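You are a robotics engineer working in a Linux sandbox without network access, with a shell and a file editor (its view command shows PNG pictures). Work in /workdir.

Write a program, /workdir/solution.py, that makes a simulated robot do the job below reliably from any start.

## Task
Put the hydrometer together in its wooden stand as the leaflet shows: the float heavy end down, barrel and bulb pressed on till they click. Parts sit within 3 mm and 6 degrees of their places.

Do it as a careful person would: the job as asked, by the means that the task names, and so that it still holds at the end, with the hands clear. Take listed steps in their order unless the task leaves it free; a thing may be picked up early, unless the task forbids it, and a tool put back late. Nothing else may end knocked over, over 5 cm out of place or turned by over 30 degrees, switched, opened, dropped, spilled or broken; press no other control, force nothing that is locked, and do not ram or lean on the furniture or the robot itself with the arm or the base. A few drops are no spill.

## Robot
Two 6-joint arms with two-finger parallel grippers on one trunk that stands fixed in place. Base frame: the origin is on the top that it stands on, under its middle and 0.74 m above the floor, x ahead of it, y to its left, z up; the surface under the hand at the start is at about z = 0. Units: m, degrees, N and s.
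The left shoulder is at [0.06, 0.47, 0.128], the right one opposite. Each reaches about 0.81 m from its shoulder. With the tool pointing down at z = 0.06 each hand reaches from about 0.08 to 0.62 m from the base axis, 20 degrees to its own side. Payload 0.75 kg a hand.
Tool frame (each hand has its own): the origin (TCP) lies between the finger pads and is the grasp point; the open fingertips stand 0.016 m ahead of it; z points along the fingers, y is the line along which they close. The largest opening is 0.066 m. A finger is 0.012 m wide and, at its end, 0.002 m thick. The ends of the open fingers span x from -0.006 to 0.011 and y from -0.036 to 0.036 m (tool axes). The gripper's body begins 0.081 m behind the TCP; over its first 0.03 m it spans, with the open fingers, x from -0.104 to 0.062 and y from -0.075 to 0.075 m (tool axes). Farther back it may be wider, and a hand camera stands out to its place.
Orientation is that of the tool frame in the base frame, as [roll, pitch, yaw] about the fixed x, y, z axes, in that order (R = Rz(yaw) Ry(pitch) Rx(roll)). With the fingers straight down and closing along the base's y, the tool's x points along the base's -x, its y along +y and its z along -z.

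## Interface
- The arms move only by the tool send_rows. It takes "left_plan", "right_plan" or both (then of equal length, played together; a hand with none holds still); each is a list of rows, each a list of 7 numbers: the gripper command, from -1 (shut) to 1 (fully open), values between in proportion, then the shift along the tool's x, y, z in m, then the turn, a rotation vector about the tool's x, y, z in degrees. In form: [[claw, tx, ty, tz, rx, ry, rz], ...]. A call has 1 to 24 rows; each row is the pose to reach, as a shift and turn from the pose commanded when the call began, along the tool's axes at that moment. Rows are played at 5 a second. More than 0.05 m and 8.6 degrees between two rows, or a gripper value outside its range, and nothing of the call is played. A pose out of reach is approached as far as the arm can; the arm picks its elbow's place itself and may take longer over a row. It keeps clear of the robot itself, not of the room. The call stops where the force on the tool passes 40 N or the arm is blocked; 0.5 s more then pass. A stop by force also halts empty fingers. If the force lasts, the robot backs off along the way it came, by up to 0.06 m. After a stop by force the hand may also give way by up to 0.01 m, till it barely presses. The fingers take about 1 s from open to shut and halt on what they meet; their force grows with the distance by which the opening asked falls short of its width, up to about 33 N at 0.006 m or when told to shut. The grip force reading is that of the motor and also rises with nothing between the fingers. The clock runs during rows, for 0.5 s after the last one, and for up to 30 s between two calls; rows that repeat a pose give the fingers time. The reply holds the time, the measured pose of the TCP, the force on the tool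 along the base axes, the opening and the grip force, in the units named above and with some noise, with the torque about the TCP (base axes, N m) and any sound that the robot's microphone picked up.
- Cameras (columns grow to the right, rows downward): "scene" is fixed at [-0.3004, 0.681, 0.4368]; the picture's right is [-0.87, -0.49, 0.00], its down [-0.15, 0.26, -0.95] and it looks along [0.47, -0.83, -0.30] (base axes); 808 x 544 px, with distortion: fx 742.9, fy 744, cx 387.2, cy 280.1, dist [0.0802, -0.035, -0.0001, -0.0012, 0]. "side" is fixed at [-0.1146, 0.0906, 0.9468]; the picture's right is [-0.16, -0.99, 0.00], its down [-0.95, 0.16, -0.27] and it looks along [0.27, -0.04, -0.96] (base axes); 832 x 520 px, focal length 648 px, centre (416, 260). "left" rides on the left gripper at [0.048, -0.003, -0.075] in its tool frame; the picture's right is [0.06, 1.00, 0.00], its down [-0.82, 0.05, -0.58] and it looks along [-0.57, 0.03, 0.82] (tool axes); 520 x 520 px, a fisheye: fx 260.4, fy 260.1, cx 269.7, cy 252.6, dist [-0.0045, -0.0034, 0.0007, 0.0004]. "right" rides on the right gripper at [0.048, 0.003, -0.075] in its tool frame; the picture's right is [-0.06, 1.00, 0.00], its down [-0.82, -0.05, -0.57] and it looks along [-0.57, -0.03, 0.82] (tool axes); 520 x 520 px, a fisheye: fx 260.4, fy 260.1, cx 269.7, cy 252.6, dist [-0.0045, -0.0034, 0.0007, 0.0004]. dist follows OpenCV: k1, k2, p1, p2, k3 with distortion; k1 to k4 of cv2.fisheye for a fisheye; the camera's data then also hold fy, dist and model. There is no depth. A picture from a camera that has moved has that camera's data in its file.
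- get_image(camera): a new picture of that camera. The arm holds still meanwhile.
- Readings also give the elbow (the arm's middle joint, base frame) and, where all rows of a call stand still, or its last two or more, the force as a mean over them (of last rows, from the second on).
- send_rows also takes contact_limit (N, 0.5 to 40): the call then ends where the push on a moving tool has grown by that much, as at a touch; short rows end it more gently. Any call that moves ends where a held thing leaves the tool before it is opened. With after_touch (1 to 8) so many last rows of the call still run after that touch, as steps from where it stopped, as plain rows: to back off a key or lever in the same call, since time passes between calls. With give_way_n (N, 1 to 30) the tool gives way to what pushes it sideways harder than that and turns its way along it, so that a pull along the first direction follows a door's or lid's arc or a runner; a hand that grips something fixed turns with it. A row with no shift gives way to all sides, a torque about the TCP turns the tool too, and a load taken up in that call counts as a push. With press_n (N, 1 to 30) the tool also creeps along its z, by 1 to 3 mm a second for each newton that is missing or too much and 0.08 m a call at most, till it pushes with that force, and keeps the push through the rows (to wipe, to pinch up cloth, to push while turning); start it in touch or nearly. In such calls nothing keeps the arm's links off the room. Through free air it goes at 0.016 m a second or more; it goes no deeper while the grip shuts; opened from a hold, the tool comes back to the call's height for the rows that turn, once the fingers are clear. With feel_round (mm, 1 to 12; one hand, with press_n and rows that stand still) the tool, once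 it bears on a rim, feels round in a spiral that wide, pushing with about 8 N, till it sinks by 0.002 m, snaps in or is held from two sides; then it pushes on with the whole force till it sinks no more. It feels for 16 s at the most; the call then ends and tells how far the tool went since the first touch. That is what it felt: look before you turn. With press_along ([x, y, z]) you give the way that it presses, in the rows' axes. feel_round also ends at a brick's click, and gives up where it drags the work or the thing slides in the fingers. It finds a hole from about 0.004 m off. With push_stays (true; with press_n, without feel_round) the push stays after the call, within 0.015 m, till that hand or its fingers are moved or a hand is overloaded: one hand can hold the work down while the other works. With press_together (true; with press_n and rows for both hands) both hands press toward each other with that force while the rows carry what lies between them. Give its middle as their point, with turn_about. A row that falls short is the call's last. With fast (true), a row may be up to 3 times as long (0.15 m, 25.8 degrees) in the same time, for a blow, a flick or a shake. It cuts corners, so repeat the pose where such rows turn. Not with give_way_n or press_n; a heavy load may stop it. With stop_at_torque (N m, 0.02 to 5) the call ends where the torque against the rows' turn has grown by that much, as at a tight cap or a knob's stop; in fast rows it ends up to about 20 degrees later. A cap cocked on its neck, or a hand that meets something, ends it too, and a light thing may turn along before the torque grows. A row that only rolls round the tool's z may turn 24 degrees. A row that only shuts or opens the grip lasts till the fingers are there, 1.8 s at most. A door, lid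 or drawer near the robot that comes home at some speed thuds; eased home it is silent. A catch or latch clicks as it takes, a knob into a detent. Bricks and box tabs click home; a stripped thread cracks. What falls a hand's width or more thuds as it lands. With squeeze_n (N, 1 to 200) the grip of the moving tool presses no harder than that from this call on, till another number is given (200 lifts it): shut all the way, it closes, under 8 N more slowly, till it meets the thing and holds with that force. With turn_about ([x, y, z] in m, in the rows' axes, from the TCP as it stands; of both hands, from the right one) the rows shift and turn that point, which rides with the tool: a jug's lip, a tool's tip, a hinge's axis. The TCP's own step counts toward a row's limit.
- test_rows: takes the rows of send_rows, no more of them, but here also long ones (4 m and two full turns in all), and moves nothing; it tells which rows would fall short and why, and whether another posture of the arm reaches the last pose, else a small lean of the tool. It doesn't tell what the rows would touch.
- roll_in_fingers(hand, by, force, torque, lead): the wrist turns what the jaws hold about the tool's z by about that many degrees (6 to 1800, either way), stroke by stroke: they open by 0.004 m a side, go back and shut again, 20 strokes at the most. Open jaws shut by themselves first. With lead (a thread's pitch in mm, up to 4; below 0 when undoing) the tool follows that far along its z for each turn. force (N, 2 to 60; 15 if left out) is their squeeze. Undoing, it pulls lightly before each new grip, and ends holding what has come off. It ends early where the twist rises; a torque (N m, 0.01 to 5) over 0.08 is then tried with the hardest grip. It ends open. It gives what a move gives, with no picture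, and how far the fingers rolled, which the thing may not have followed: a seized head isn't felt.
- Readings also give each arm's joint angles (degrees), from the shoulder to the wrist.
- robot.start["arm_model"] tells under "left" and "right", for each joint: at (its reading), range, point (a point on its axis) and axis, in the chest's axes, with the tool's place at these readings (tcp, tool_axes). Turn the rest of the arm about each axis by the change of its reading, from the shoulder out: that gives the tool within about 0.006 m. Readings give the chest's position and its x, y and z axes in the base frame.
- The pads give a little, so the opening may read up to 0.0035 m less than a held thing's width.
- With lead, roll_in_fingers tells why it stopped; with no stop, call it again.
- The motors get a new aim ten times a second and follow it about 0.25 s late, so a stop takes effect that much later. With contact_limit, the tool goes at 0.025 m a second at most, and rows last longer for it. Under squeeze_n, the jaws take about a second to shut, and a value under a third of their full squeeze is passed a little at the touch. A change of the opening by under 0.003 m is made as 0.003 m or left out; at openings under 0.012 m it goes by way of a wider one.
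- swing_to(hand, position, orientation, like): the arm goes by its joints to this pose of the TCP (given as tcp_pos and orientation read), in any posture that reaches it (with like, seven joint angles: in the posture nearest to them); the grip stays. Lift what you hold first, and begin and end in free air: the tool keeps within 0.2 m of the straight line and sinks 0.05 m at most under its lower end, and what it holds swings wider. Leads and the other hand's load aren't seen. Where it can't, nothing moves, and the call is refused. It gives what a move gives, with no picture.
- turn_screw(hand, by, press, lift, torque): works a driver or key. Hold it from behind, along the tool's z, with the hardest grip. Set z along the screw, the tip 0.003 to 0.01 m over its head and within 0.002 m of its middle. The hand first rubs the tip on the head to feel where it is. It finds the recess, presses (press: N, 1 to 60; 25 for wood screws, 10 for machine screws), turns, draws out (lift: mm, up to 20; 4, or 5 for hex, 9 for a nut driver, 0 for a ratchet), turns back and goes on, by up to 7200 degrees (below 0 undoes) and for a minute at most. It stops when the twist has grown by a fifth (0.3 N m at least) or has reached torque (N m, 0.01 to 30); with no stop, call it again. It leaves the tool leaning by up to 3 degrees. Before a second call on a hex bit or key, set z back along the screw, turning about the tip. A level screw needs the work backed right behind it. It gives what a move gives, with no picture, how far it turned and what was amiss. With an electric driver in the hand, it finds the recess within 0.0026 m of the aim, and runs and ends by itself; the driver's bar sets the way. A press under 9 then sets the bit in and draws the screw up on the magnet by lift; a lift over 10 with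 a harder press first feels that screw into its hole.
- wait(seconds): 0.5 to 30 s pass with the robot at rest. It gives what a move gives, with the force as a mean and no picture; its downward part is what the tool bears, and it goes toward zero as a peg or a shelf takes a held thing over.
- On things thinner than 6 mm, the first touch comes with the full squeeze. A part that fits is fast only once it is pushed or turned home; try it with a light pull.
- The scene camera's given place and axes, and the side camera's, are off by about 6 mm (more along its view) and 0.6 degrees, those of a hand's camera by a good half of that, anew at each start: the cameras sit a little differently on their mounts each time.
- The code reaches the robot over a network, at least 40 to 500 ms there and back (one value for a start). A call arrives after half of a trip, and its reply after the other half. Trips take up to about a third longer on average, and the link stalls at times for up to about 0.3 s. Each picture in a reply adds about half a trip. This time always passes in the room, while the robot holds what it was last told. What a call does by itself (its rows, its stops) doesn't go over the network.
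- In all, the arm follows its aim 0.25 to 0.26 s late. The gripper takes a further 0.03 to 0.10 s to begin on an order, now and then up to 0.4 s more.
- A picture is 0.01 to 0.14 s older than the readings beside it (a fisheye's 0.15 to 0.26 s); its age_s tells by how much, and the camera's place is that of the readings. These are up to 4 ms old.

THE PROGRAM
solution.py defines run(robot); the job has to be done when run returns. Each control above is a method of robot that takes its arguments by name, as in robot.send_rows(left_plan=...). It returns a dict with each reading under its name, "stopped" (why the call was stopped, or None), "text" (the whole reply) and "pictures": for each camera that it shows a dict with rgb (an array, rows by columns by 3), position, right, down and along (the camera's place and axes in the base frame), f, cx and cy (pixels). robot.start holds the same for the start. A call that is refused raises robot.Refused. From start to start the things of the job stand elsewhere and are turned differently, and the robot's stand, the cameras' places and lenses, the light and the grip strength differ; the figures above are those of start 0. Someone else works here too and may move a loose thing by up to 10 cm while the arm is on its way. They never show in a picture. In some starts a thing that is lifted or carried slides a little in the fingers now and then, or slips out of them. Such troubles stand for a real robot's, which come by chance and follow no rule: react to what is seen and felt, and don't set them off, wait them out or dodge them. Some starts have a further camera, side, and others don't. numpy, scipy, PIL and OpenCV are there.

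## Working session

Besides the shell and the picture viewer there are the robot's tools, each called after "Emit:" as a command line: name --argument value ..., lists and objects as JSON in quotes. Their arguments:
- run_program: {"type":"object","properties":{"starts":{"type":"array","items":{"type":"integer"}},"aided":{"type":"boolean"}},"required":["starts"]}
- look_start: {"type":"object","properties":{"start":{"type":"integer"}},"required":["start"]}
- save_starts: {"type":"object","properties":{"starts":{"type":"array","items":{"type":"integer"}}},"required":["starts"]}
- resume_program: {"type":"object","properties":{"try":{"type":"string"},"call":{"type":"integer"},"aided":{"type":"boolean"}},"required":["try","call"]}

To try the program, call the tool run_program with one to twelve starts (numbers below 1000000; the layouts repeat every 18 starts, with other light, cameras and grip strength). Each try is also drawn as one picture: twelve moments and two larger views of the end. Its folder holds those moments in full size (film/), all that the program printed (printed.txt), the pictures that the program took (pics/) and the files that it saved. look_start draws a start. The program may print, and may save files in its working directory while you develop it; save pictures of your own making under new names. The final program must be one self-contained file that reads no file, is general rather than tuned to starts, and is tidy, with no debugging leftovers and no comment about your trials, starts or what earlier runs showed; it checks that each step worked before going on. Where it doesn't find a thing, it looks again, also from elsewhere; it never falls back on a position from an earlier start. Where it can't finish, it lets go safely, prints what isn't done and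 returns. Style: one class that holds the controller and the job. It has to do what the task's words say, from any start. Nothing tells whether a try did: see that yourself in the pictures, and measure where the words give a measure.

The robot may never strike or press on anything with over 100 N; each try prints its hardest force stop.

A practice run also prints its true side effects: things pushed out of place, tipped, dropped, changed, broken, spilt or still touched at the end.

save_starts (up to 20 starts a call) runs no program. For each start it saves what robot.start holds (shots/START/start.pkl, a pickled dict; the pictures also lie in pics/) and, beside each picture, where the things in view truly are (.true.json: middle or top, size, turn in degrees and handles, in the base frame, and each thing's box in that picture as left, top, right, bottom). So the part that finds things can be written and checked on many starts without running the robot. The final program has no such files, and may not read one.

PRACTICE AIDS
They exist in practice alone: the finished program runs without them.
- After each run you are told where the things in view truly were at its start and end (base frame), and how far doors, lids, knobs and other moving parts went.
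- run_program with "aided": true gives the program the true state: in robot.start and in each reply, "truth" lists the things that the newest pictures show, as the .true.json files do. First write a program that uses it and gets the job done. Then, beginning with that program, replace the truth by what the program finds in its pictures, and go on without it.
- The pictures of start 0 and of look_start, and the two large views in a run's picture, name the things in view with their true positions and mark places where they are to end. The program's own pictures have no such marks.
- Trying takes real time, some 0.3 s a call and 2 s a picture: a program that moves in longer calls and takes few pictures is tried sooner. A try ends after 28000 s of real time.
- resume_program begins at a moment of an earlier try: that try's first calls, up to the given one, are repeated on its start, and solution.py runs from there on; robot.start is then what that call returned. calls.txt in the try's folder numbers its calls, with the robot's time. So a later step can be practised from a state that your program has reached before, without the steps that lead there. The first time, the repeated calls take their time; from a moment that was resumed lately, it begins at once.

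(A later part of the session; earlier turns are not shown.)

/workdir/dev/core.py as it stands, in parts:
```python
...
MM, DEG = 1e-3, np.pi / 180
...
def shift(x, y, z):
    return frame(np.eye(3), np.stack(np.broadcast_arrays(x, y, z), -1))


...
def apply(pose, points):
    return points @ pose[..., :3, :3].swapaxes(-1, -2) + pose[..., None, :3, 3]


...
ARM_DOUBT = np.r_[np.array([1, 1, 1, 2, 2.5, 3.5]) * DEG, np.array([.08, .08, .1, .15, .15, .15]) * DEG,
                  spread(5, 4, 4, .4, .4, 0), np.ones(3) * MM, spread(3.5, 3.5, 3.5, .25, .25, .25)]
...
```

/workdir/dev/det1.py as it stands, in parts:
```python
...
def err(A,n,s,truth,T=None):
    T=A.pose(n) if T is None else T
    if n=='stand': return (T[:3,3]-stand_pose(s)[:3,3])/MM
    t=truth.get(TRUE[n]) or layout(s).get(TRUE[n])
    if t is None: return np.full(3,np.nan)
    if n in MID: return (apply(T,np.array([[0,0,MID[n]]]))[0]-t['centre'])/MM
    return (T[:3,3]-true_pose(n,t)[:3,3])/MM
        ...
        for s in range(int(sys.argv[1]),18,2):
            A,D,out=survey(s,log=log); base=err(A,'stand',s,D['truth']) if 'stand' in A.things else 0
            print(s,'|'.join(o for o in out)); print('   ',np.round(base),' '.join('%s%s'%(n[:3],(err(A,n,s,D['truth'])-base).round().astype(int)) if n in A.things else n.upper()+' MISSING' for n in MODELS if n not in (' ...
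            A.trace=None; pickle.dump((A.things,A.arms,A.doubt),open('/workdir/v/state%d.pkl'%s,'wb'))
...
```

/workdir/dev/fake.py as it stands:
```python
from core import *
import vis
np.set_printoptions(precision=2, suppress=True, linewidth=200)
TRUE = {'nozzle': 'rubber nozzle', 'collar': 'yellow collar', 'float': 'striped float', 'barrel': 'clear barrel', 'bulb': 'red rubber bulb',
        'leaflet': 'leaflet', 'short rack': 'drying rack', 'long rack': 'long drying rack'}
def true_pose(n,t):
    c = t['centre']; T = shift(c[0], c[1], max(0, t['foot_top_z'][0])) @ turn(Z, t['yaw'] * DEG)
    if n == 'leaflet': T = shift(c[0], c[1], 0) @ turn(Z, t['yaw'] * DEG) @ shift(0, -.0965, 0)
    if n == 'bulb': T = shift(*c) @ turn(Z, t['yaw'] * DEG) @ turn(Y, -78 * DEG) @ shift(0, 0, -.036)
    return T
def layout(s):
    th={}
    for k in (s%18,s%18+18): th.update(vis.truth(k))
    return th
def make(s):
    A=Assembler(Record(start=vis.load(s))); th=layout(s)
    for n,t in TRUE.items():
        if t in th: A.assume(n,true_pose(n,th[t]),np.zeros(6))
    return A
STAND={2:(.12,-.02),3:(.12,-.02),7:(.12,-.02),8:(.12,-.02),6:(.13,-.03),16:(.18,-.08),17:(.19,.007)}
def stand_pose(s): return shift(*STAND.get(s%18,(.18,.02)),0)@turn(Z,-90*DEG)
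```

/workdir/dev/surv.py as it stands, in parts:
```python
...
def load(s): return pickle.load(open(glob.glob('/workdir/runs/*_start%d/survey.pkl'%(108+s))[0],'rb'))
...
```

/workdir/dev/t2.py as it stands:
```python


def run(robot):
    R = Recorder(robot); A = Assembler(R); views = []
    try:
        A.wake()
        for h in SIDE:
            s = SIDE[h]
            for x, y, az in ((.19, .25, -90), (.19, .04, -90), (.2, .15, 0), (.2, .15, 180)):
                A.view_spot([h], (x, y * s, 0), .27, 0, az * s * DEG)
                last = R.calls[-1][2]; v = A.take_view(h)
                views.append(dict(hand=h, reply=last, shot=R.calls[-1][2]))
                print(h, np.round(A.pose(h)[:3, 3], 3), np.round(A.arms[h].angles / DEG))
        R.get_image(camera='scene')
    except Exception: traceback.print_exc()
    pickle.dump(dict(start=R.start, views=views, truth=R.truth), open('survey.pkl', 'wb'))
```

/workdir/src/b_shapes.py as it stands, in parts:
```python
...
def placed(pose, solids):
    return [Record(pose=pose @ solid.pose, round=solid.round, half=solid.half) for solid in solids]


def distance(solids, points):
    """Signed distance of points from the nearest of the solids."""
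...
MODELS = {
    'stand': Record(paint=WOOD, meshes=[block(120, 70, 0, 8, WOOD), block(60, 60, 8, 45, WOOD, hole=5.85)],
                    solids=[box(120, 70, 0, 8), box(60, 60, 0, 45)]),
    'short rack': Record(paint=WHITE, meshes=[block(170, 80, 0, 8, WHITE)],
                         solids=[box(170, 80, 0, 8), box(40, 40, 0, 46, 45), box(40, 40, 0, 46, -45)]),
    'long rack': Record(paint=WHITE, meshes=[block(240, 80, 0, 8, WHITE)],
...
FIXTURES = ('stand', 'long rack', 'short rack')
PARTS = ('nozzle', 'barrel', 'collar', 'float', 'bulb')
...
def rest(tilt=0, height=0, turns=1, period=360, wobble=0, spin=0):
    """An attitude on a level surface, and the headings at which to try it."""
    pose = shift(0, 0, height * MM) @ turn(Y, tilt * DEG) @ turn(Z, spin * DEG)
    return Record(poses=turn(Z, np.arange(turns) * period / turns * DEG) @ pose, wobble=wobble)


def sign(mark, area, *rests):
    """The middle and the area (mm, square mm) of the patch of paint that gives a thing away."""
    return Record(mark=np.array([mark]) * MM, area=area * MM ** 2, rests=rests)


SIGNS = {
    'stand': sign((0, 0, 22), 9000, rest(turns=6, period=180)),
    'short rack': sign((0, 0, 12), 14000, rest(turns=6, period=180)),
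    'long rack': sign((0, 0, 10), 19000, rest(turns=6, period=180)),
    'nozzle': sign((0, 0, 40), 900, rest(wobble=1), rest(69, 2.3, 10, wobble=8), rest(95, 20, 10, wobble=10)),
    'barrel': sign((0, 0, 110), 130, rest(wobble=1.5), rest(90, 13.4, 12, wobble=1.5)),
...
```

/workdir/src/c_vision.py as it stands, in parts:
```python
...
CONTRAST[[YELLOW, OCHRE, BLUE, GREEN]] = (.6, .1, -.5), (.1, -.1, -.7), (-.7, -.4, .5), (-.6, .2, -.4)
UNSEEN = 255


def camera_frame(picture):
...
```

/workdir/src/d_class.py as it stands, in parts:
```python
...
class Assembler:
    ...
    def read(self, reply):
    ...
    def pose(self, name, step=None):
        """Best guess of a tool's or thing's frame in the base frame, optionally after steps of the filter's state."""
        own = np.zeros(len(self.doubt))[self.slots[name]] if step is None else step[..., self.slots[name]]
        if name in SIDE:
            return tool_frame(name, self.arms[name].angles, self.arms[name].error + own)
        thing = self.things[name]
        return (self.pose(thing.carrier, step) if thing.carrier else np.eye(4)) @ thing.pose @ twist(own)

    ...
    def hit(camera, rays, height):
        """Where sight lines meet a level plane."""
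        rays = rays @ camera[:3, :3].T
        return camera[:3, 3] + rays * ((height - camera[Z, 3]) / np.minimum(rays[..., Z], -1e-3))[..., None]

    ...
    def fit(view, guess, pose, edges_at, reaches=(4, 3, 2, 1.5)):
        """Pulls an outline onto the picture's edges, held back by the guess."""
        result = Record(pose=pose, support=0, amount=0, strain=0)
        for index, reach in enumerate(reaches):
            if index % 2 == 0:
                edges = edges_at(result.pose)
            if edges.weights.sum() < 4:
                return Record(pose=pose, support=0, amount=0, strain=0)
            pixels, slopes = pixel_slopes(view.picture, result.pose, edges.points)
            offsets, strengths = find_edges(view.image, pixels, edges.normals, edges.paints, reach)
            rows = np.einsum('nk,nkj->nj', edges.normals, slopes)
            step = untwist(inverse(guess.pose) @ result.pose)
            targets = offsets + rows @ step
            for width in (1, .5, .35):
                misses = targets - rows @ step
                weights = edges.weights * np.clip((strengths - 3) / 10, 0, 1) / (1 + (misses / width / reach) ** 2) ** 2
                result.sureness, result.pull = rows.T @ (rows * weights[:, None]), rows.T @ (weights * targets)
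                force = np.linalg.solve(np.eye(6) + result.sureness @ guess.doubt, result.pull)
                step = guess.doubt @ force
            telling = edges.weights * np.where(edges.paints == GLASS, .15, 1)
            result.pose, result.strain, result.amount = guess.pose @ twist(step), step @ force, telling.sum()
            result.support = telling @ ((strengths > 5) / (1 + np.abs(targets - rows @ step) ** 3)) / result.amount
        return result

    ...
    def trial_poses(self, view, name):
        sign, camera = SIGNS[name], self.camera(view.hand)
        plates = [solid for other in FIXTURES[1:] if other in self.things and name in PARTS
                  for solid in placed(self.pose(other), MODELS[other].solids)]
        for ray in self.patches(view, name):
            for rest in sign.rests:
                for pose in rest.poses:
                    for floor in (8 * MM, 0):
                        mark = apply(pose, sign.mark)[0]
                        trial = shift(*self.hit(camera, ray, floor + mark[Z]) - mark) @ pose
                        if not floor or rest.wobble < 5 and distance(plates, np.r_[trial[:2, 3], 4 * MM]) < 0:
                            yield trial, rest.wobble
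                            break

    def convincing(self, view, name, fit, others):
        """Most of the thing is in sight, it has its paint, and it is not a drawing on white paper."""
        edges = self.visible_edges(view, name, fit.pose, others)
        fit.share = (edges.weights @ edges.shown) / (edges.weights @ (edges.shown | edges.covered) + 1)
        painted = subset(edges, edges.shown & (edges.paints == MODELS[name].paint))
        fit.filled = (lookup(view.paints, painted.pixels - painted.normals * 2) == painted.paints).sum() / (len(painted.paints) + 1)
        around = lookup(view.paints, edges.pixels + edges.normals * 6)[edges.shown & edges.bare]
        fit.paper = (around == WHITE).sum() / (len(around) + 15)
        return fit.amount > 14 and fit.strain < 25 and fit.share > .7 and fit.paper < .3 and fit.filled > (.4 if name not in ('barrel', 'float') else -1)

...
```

```bash
cd /workdir; python - <<'E'
p='/workdir/src/d_class.py'; s=open(p).read()
s=s.replace('''                result.sureness, result.pull = rows.T @ (rows * weights[:, None]), rows.T @ (weights * targets)
''','''                levers = weights[:, None] * (rows - weights @ rows / (weights.sum() + 1 / EDGE_BIAS ** 2))
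                result.sureness, result.pull = levers.T @ rows, levers.T @ targets
''')
s=s.replace('''        plates = [solid for other in FIXTURES[1:] if other in self.things and name in PARTS
                  for solid in placed(self.pose(other), MODELS[other].solids)]
''','''        plates = [solid for other in FIXTURES if other in self.things and other != name
                  for solid in placed(self.pose(other), MODELS[other].solids)]
''')
s=s.replace('''                    for floor in (8 * MM, 0):
                        mark = apply(pose, sign.mark)[0]
                        trial = shift(*self.hit(camera, ray, floor + mark[Z]) - mark) @ pose
                        if not floor or rest.wobble < 5 and distance(plates, np.r_[trial[:2, 3], 4 * MM]) < 0:
                            yield trial, rest.wobble
                            break
''','''                    mark = apply(pose, sign.mark)[0]
                    low, high = (shift(*self.hit(camera, ray, floor + mark[Z]) - mark) @ pose for floor in (0, 8 * MM))
                    gap = distance(plates, np.r_[low[:2, 3], 0])
                    if gap > 0 or rest.wobble > 5:
                        yield low, rest.wobble
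                    if gap < 8 * MM and rest.wobble < 5 and name in PARTS:
                        yield high, rest.wobble
''')
s=s.replace("fit.paper < .3 and","fit.paper < (.08 if name in FIXTURES else .3) and")
open(p,'w').write(s)
p='/workdir/src/c_vision.py'; s=open(p).read()
s=s.replace("UNSEEN = 255\n","UNSEEN = 255\nEDGE_BIAS = .5\n")
open(p,'w').write(s)
p='/workdir/dev/det1.py'; s=open(p).read()
s=s.replace("base=err(A,'stand',s,D['truth']) if 'stand' in A.things else 0","base=np.zeros(3)").replace("if n not in ('stand','barrel','float'))","if n not in ('barrel','float'))").replace("'sheets %d %s coltilt %.0f/%s'%(A.sheets,np.array(A.red),","'coltilt %.0f/%s'%(").replace("print('   ',np.round(base),","print('   ',s,")
open(p,'w').write(s)
E
python dev/build.py rec.py t2.py; cd dev; export OMP_NUM_THREADS=1 OPENBLAS_NUM_THREADS=1; (python det1.py 0 > ../v/o0.txt 2>&1 & python det1.py 1 > ../v/o1.txt 2>&1; wait); cat ../v/o0.txt ../v/o1.txt | grep -v '^[0-9]'; cat ../v/o0.txt ../v/o1.txt | grep '^[0-9]' | sed 's/[a-z]*+ //g'; python - <<'E'
from fake import *
import pickle
for s in (17,12,11,1):
    th,arms,D=pickle.load(open('/workdir/v/state%d.pkl'%s,'rb'))
    for h in arms: print(s,h,np.round(arms[h].error/np.maximum(ARM_DOUBT,1e-9),1)[[0,1,2,3,4,5,12,13,14,15,16,18,19,20,21,22,23,24,25,26]])
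L=pickle.load(open('/workdir/v/log0.pkl','rb'))+pickle.load(open('/workdir/v/log1.pkl','rb'))
for n in SIGNS:
    bad=[l for l in L if l[0]==n and l[1]>45 and l[-1]]
    print(n,[(round(l[3],2),l[9],l[10]) for l in sorted(bad,key=lambda l:-l[3])[:4]])
E
```

```text
    0 sta[ 4 -1  0] sho[-1  1  0] lon[10 -1  0] lea[-1  5  0] noz[ 4 -2  0] col[ 9 -4  1] bul[7 1 1] coltilt 0/0
    2 sta[-2 -5  0] sho[-5 -4  0] lon[ 1 -5  0] LEAFLET MISSING noz[-2 -6  1] col[-2 -5  1] bul[ 0 -6  1] coltilt 1/0
    4 sta[ 13 -10   0] sho[ 15 -10   0] lon[ 12 -11   0] lea[ 21 -17   0] noz[ 14 -10   0] col[10 -9  0] bul[12 -9 -1] coltilt 0/0
    6 sta[ 7 -2  0] sho[ 1 -3  0] lon[14  0  0] lea[1 5 0] noz[4 0 0] col[11 -5  2] bul[12 -4  0] coltilt 0/0
    8 sta[-17   9   0] sho[-21  10   0] lon[-12   9   0] LEAFLET MISSING noz[-17   8   0] col[-12   7   0] bul[-11  12   0] coltilt 1/0
    10 sta[4 2 0] sho[4 3 0] lon[3 2 0] lea[11 45  0] noz[5 4 0] col[3 2 1] bul[3 3 1] coltilt 0/0
    12 sta[-3 -4  0] sho[-5 -2  0] lon[-1 -5  0] lea[-6 -1  0] noz[-6 -4  0] col[-3 -3  0] bul[-1 -3  2] coltilt 23/23
    14 sta[2 2 0] sho[-1  3  0] lon[4 3 0] lea[-5  0  0] noz[1 1 0] col[4 1 1] bul[2 1 1] coltilt 0/0
    16 sta[ 3 -1  0] sho[ 4 -1  0] lon[ 1 -2  0] lea[-2 -7  0] noz[ 4 -1  0] col[ 2 -4 -1] bul[ 2 -1  1] coltilt 22/21
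    1 sta[11  1  0] sho[10  2  0] lon[14  1  0] lea[7 4 0] noz[12  1  1] col[12  0  0] bul[13  0  0] coltilt 16/16
    3 sta[-10   0   0] sho[-10  -1   0] lon[-10   1   0] LEAFLET MISSING noz[-9  0  0] col[-10   1   2] bul[-11   1   2] coltilt 19/18
    5 sta[-1  3  0] sho[-1  3  0] lon[-1  2  0] lea[-4 -8  0] noz[-1  3  1] col[-1  2  2] bul[0 3 1] coltilt 0/0
    7 sta[ 8 -5  0] sho[ 7 -5  0] lon[10 -4  0] LEAFLET MISSING noz[ 9 -5  1] col[ 8 -4  2] bul[10 -3  1] coltilt 11/12
    9 sta[2 1 0] sho[5 3 0] lon[-2  2  0] lea[ -4 -10   0] noz[2 3 1] col[ 0 -1  1] bul[-4  0  1] coltilt 0/0
    11 sta[ 9 10  0] sho[ 5 11  0] lon[13 10  0] lea[ 5 10  0] noz[8 9 0] col[12 11  1] bul[13  8  1] coltilt 0/0
    13 sta[-1 -3  0] sho[ 1 -1  0] lon[-4 -3  0] lea[ -5 -11   0] noz[ 0 -3  0] col[-3 -5  1] bul[-3 -3  1] coltilt 19/18
    15 sta[-8  3  0] sho[1 5 0] lon[-17   4   0] lea[-13 -10   0] noz[-12   7   0] col[-15   0   1] bul[-19   9  -2] coltilt 0/0
    17 sta[ 7 21  0] sho[8 4 0] lon[27  9  0] lea[10 27  0] noz[12 11  1] col[25  1  1] bul[17  5  1] coltilt 0/0
0 sta* lon* sho* noz* col* bul* 2s|0s|0s|0s|0s|0s|0s|0s
2 sta* lon* sho* noz* col* bul* 3s|0s|0s|0s|0s|0s|0s|0s
4 lon* sho* noz* col* bul* 2s|sta* 0s|0s|0s|0s|0s|0s|0s
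6 sta* lon* sho* noz* col* bul* 3s|0s|0s|0s|0s|0s|0s|0s
8 sta* lon* sho* noz* col* bul* 2s|0s|0s|0s|0s|0s|0s|0s
10 sta* lon* sho* noz* col* bul* 3s|0s|0s|0s|0s|noz- 1s|0s|0s
12 sta* lon* sho* noz* col* bul* 2s|0s|0s|0s|0s|0s|0s|0s
14 sta* lon* sho* noz* col* bul* 3s|0s|0s|0s|0s|0s|0s|0s
16 sta* lon* sho* noz* bul* 2s|0s|0s|0s|1s|0s|col* 0s|0s
1 sta* lon* sho* noz* col* bul* 3s|0s|0s|0s|0s|0s|0s|0s
3 sta* lon* sho* noz* col* 3s|bul* 1s|0s|0s|0s|0s|0s|col- 1s
5 sta* lon* sho* col* bul* 3s|noz* 1s|0s|0s|0s|0s|0s|0s
7 sta* lon* sho* noz* col* bul* 3s|0s|0s|0s|0s|0s|0s|0s
9 sta* lon* sho* noz* col* bul* 3s|0s|0s|0s|0s|0s|0s|0s
11 sta* lon* sho* col* bul* 3s|noz* 1s|0s|0s|0s|0s|0s|0s
13 sta* lon* sho* noz* col* bul* 3s|0s|0s|0s|0s|0s|0s|0s
15 sta* lon* sho* noz* col* bul* 4s|0s|0s|0s|0s|0s|0s|0s
17 sta* lon* sho* noz* col* bul* 2s|0s|0s|0s|0s|0s|0s|0s
17 left [ 1.1 -0.5  0.1  0.6 -0.9  0.2 -0.4  0.2  0.3  0.  -0.5  0.5 -0.2 -0.  -0.8 -1.2  0.6 -1.9  1.  -0.9]
17 right [-0.1  0.4 -0.9  0.9  0.1  0.9  3.9  0.2  0.7  0.5  2.5 -0.4  0.9 -0.5  1.  -0.6  1.5  1.6 -0.2 -0.9]
12 left [ 0.7 -0.1 -0.2 -0.5  0.5  1.2 -0.6 -0.7  0.4  0.  -0.1  0.2  0.1 -0.3  0.2 -0.2  2.  -1.4  0.3  0.4]
12 right [-0.5 -0.7  0.2  1.3  0.3  0.7 -0.  -1.2  0.1  0.4  0.4 -0.  -0.1 -0.2 -0.2 -0.9  1.5 -0.2 -0.6  2. ]
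11 left [-0.3  0.2 -0.   2.  -0.4 -0.2 -0.3  0.5  0.4  0.3 -0.2  0.2 -0.1 -0.3  0.7  0.4  1.5 -0.8  1.5  0.6]
11 right [-0.7  0.3 -0.3  1.3 -0.5  0.8  0.8  1.3  0.6  0.1  0.3 -0.2  0.6 -0.2  0.3  0.7  0.2  0.8 -0.9  0.2]
1 left [ 0.9 -0.3 -0.2 -0.6 -0.1  0.7  0.9 -0.2  0.2 -0.4  0.5  0.1  0.1 -0.2 -0.4 -0.3 -1.2 -2.   1.8  1.4]
1 right [ 0.   0.  -0.4 -0.1  0.3 -0.6  2.2 -0.1  0.4  0.3  0.8  0.1  0.3 -0.3 -0.2  0.6 -1.7  0.6 -1.1  0.4]
stand [(np.float64(0.47), 4, 1), (np.float64(0.42), 17, 0), (np.float64(0.41), 17, 0), (np.float64(0.26), 1, 0)]
short rack []
long rack [(np.float64(0.81), 9, 0), (np.float64(0.81), 9, 0), (np.float64(0.71), 8, 0), (np.float64(0.69), 11, 0)]
nozzle [(np.float64(0.85), 3, 0), (np.float64(0.8), 3, 0), (np.float64(0.76), 3, 0), (np.float64(0.76), 3, 0)]
barrel []
collar []
float []
bulb []
```

```bash
cd /workdir/dev; python - <<'E'
from fake import *
import pickle
R=pickle.load(open('/workdir/runs/018_start9/rec.pkl','rb'))
for i in (10,11,12,13,14,15,16,32,33,34,35,36,37,38,39,40,45,46,47,48,49,50,55,57,59,60,65,70,80,87):
    v=R['views'][i]; t=v['truth']; o='L%d %s'%(i+1,v['held'])
    for n,m in (('nozzle',.0295),('barrel',.0675),('collar',.007),('float',.0475)):
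        T=v['poses'][n]; q=t[TRUE[n]]
        if abs(q['centre'][0]-.18)<.01 and abs(q['centre'][1]-.02)<.01: o+=' | %s %s t%s est %s t%.1f'%(n[:3],(np.array(q['centre'])*1000).round(1),q['tilt'],(apply(T,np.array([[0,0,m]]))[0]*1000).round(1),np.degrees(np.arccos(T[2,2])))
    print(o.replace('. ',' '))
print(t[TRUE['float']])
E
sed -n '/===== barrel/,/===== collar/p' /workdir/runs/018_start9/printed.txt | cut -c1-260 | grep -v '^$' | cut -d']' -f3- | tail -52; ls /workdir/runs/018_start9 | grep -v look
```

```text
L11 nozzle | noz [181  20  77.] t1 est [181.3  20.3  78.5] t0.3
L12 nozzle | noz [181  20  41.] t3 est [181.1  20.2  42.7] t0.4
L13 None | noz [181  20  40.] t0 est [180.7  20   40.5] t0.8
L14 None | noz [181  20  40.] t0 est [180.8  19.9  40.5] t0.8
L15 None | noz [181  20  40.] t0 est [180.7  19.9  40.5] t0.7
L16 None | noz [181  20  40.] t0 est [180.7  19.9  40.5] t0.7
L17 None | noz [181  20  40.] t0 est [180.7  19.9  40.5] t0.7
L33 barrel | noz [181  19  50.] t5 est [180.7  19.6  40.4] t0.6 | bar [184  19 141.] t1 est [183.4  19.5 142.7] t0.6
L34 barrel | noz [181  20  54.] t5 est [180.7  19.6  40.4] t0.6 | bar [184  20 145.] t1 est [183.4  19.8 147.3] t0.6
L35 barrel | noz [180  20  49.] t2 est [180.7  19.6  40.4] t0.6 | bar [180  20 140.] t1 est [179.9  20.4 142.2] t0.5
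L36 barrel | noz [181  20  55.] t1 est [180.7  19.6  40.4] t0.6 | bar [182  20 146.] t1 est [181.6  19.6 148.4] t0.9
L37 barrel | noz [181  20  48.] t1 est [180.7  19.6  40.4] t0.6 | bar [182  20 139.] t1 est [181.8  19.9 141.2] t1.0
L38 barrel | noz [181  19  39.] t0 est [180.7  19.5  40.4] t0.6 | bar [182  19 130.] t1 est [182.3  18.4 131.7] t1.5
L39 barrel | noz [181  19  40.] t0 est [180.7  19.5  40.3] t0.6 | bar [182  19 125.] t1 est [181.9  18.8 126.5] t0.9
L40 None | noz [181  19  40.] t0 est [180.7  19.4  40.3] t0.6 | bar [181  19 125.] t1 est [181.4  19.5 126.3] t0.6
L41 None | noz [181  19  40.] t0 est [180.7  19.4  40.3] t0.5 | bar [181  19 125.] t1 est [181.4  19.5 126.3] t0.6
L46 collar | noz [181  19  40.] t0 est [180.7  19.4  40.2] t0.4 | bar [181  19 125.] t1 est [181.5  19.4 125.8] t0.5 | col [181  20 227.] t0 est [180.1  20.8 228.1] t0.5
L47 collar | noz [181  19  40.] t0 est [180.7  19.4  40.2] t0.4 | bar [181  19 125.] t1 est [181.5  19.3 125.8] t0.5 | col [183  16 210.] t0 est [182.4  16.9 211.3] t0.2
L48 collar | noz [181  19  40.] t0 est [180.7  19.4  40.2] t0.4 | bar [181  19 125.] t1 est [181.5  19.3 125.8] t0.5 | col [183  18 210.] t0 est [181.8  19.4 211 ] t0.5
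L49 collar | noz [181  20  40.] t1 est [180.7  19.4  40.2] t0.4 | bar [181  18 125.] t1 est [181.6  19.2 125.8] t0.5 | col [182  18 171.] t7 est [181   19  170.4] t1.6
L50 None | noz [180  20  40.] t0 est [180.7  19.3  40.2] t0.4 | bar [183  18 125.] t3 est [181.6  19.2 125.7] t0.5 | col [181  19  64.] t0 est [180.8  19.1  65.8] t0.1
L51 None | noz [180  20  40.] t0 est [180.7  19.3  40.2] t0.4 | bar [183  18 125.] t3 est [181.6  19.2 125.7] t0.5 | col [181  19  64.] t0 est [180.8  19.1  65.7] t0.1
L56 float | noz [180  20  40.] t0 est [180.7  19.3  40.2] t0.4 | bar [183  18 125.] t3 est [181.5  19.2 125.8] t0.5 | col [181  19  64.] t0 est [180.7  19.1  65.5] t0.4 | flo [181  19 263.] t1 est [180.7  19.3 263.9] t0.5
L58 float | noz [180  20  40.] t0 est [180.7  19.3  40.2] t0.4 | bar [183  18 125.] t3 est [181.5  19.2 125.8] t0.5 | col [181  19  64.] t0 est [180.7  19.2  65.5] t0.4 | flo [183  19 245.] t1 est [182   19.5 245.9] t0.5
L60 None | noz [180  20  40.] t0 est [180.7  19.3  40.2] t0.4 | bar [182  18 125.] t2 est [181.5  19.2 125.8] t0.5 | col [180  19  64.] t0 est [180.6  19.1  65.5] t0.3 | flo [182  20 117.] t0 est [181.5  19.2 117.8] t0.5
L61 None | noz [180  20  40.] t0 est [180.7  19.3  40.2] t0.4 | bar [182  18 125.] t2 est [181.5  19.2 125.8] t0.5 | col [180  19  64.] t0 est [180.6  19.1  65.5] t0.3 | flo [182  20 117.] t0 est [181.5  19.2 117.8] t0.5
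L66 bulb | noz [180  20  40.] t0 est [180.7  19.3  40.2] t0.4 | bar [182  18 125.] t2 est [181.6  19.1 125.7] t0.6 | col [180  19  64.] t0 est [180.6  19.1  65.6] t0.3 | flo [182  20 117.] t0 est [181.5  19.1 117.7] t0.6
L71 bulb | noz [180  20  40.] t0 est [180.7  19.3  40.2] t0.4 | bar [182  18 125.] t3 est [181.7  19  125.6] t0.7 | col [180  19  64.] t0 est [180.6  19   65.6] t0.3 | flo [182  20 117.] t0 est [181.6  19.1 117.6] t0.7
L81 bulb | noz [179  20  40.] t0 est [180.7  19.3  40.2] t0.4 | bar [181  19 125.] t1 est [181.7  19  125.7] t0.7 | col [180  19  64.] t0 est [180.6  19.1  65.6] t0.3 | flo [182  20 117.] t0 est [181.6  19.1 117.7] t0.7
L88 None | noz [180  20  40.] t0 est [180.7  19.3  40.2] t0.4 | bar [183  21 125.] t3 est [181.7  19.1 125.7] t0.8 | col [181  19  64.] t0 est [180.6  19   65.6] t0.3 | flo [183  20 117.] t0 est [181.6  19.1 117.7] t0.8
{'name': 'striped float', 'centre': [0.183, 0.02, 0.117], 'size': [0.014, 0.014, 0.095], 'yaw': -103.0, 'tilt': 0, 'foot_top_z': [0.069, 0.164]}
L14 c67 l sta+ lon+ noz+ col+ flo+ bul+ ===== barrel
L15 c72 l sho+ bar+ 
L16 c74 l sho+ bar+ 
L17 c79 l sho+ bar+ grip 0.0213
 
 
OFFSET (1, 0)
 (0.1 1.0 66.4 b0.5 f2)(0.7 -0.0 65.9 b2.0 f2)(1.9 0.3 64.3 b2.4 f4)
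 (1.5 -0.5 61.3 b0.0 f3)(2.0 -0.7 60.5 b1.2 f3)(0.6 -1.2 57.6 b0.2 f3)(0.9 -1.1 56.5 b1.2 f6)(1.5 -1.1 56.4 b3.1 f6)(2.1 -1.2 55.9 b4.5 f8)(2.5 -1.0 54.4 b5.0 f9)False
OFFSET (-1, 0)
 (-0.2 -0.3 64.9 b0.0 f2)
 (-1.7 -0.8 63.4 b0.3 f2)(-1.7 -1.0 62.1 b1.0 f1)(-1.3 -1.0 62.0 b2.9 f2)(-0.6 -0.7 61.8 b4.7 f2)(-0.2 -0.8 59.9 b4.8 f4)(-1.0 -0.6 56.2 b3.1 f2)(-0.9 -0.4 55.3 b4.2 f3)(-0.
OFFSET (0, 1)
 (-0.2 -0.8 67.2 b0.0 f3)(0.5 -0.7 65.5 b0.3 f2)(0.3 -0.3 64.1 b0.9 f4)
 (0.5 -0.3 62.4 b0.2 f3)(-0.2 -0.6 59.7 b0.0 f3)(0.5 -0.1 58.1 b0.4 f4)(0.7 -0.1 57.4 b1.8 f5)(1.1 0.1 55.9 b2.2 f8)(1.3 -1.1 53.7 b2.1 f8)True
OFFSET (0, -1)
 (-0.0 -2.5 63.4 b0.0 f2)
 (0.1 -2.9 62.2 b1.2 f2)(0.4 -2.2 61.1 b2.1 f3)(-0.6 -2.2 58.1 b1.2 f1)(0.1 -2.0 56.7 b1.8 f2)(0.4 -1.4 55.0 b2.1 f2)(1.0 -1.4 54.2 b3.3 f8)(2.1 -1.3 53.7 b4.8 f10)True
OFFSET (2, 0)
 (1.4 0.1 69.1 b0.1 f2)(2.1 0.2 67.7 b0.7 f3)(2.4 0.4 66.5 b1.6 f3)(2.3 0.0 64.6 b1.7 f3)
 (1.8 0.4 61.3 b0.0 f3)(2.0 -0.1 59.4 b0.2 f4)(1.9 -0.1 58.0 b0.7 f4)(2.0 -0.3 56.4 b1.1 f3)(2.3 -0.3 54.8 b1.5 f6)(3.2 -1.0 53.7 b2.4 f8)True
OFFSET (-2, 0)
 (-0.4 -1.1 67.1 b2.1 f3)(-1.7 -1.1 65.4 b2.4 f4)(-2.7 -0.9 63.6 b2.6 f4)
 (-2.8 -0.6 62.0 b0.5 f2)(-2.4 -0.5 62.0 b2.5 f2)(-1.8 0.1 61.5 b3.9 f2)(-1.4 0.5 61.5 b6.0 f3)False
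OFFSET (0, 2)
 (0.1 1.0 66.8 b0.0 f4)(0.7 0.8 64.9 b0.1 f3)
 (0.4 1.0 63.8 b1.5 f4)(0.2 0.9 61.8 b1.4 f3)(0.3 0.7 60.0 b1.7 f4)(-0.1 0.4 57.6 b1.3 f3)(0.1 0.6 56.6 b2.3 f5)(0.3 0.5 56.1 b3.8 f5)(1.5 0.8 55.7 b5.3 f5)False
OFFSET (0, -2)
 (-0.2 0.0 67.7 b0.8 f1)(-0.1 -0.1 65.7 b0.7 f2)(0.0 -1.8 64.0 b1.1 f2)
 (0.2 -2.4 63.1 b1.3 f2)(-0.1 -2.8 61.4 b1.6 f2)(-0.1 -2.6 60.3 b2.6 f2)(-0.1 -2.8 58.9 b3.1 f3)(0.6 -2.8 58.1 b4.4 f2)(0.7 -2.8 56.5 b4.7 f0)(0.1 -2.8 55.9 b6.2 f1)Fal
OFFSET (0, 0)
 (1.3 -1.0 68.6 b0.5 f3)(0.6 -0.9 66.5 b0.4 f4)(0.5 -1.0 63.5 b0.0 f3)
 (-0.8 -1.2 59.3 b0.0 f2)(-0.5 -1.2 58.9 b1.6 f3)(0.2 -1.1 56.9 b1.6 f2)(0.7 -1.1 55.7 b2.4 f4)(1.6 -1.2 54.1 b2.8 f8)(2.1 -1.1 53.4 b4.1 f10)True
    press 0 True [ 2.3  -0.61 53.04] [ 0.13 -0.75  0.11 -0.5  -0.29  0.25] [-0.8 -2.3 13.8] 
 [-1.1  0.8 13.3] 

 [-1.5  1.1 12.1] snap

 
L40 c219 l sta+ lon+ noz+ bar+ col+ bul+ 
L41 c221 l sta+ lon+ noz+ bar+ col+ bul+ ===== collar
calls.txt
film
film.png
pics
printed.txt
rec.pkl
solution.py
```

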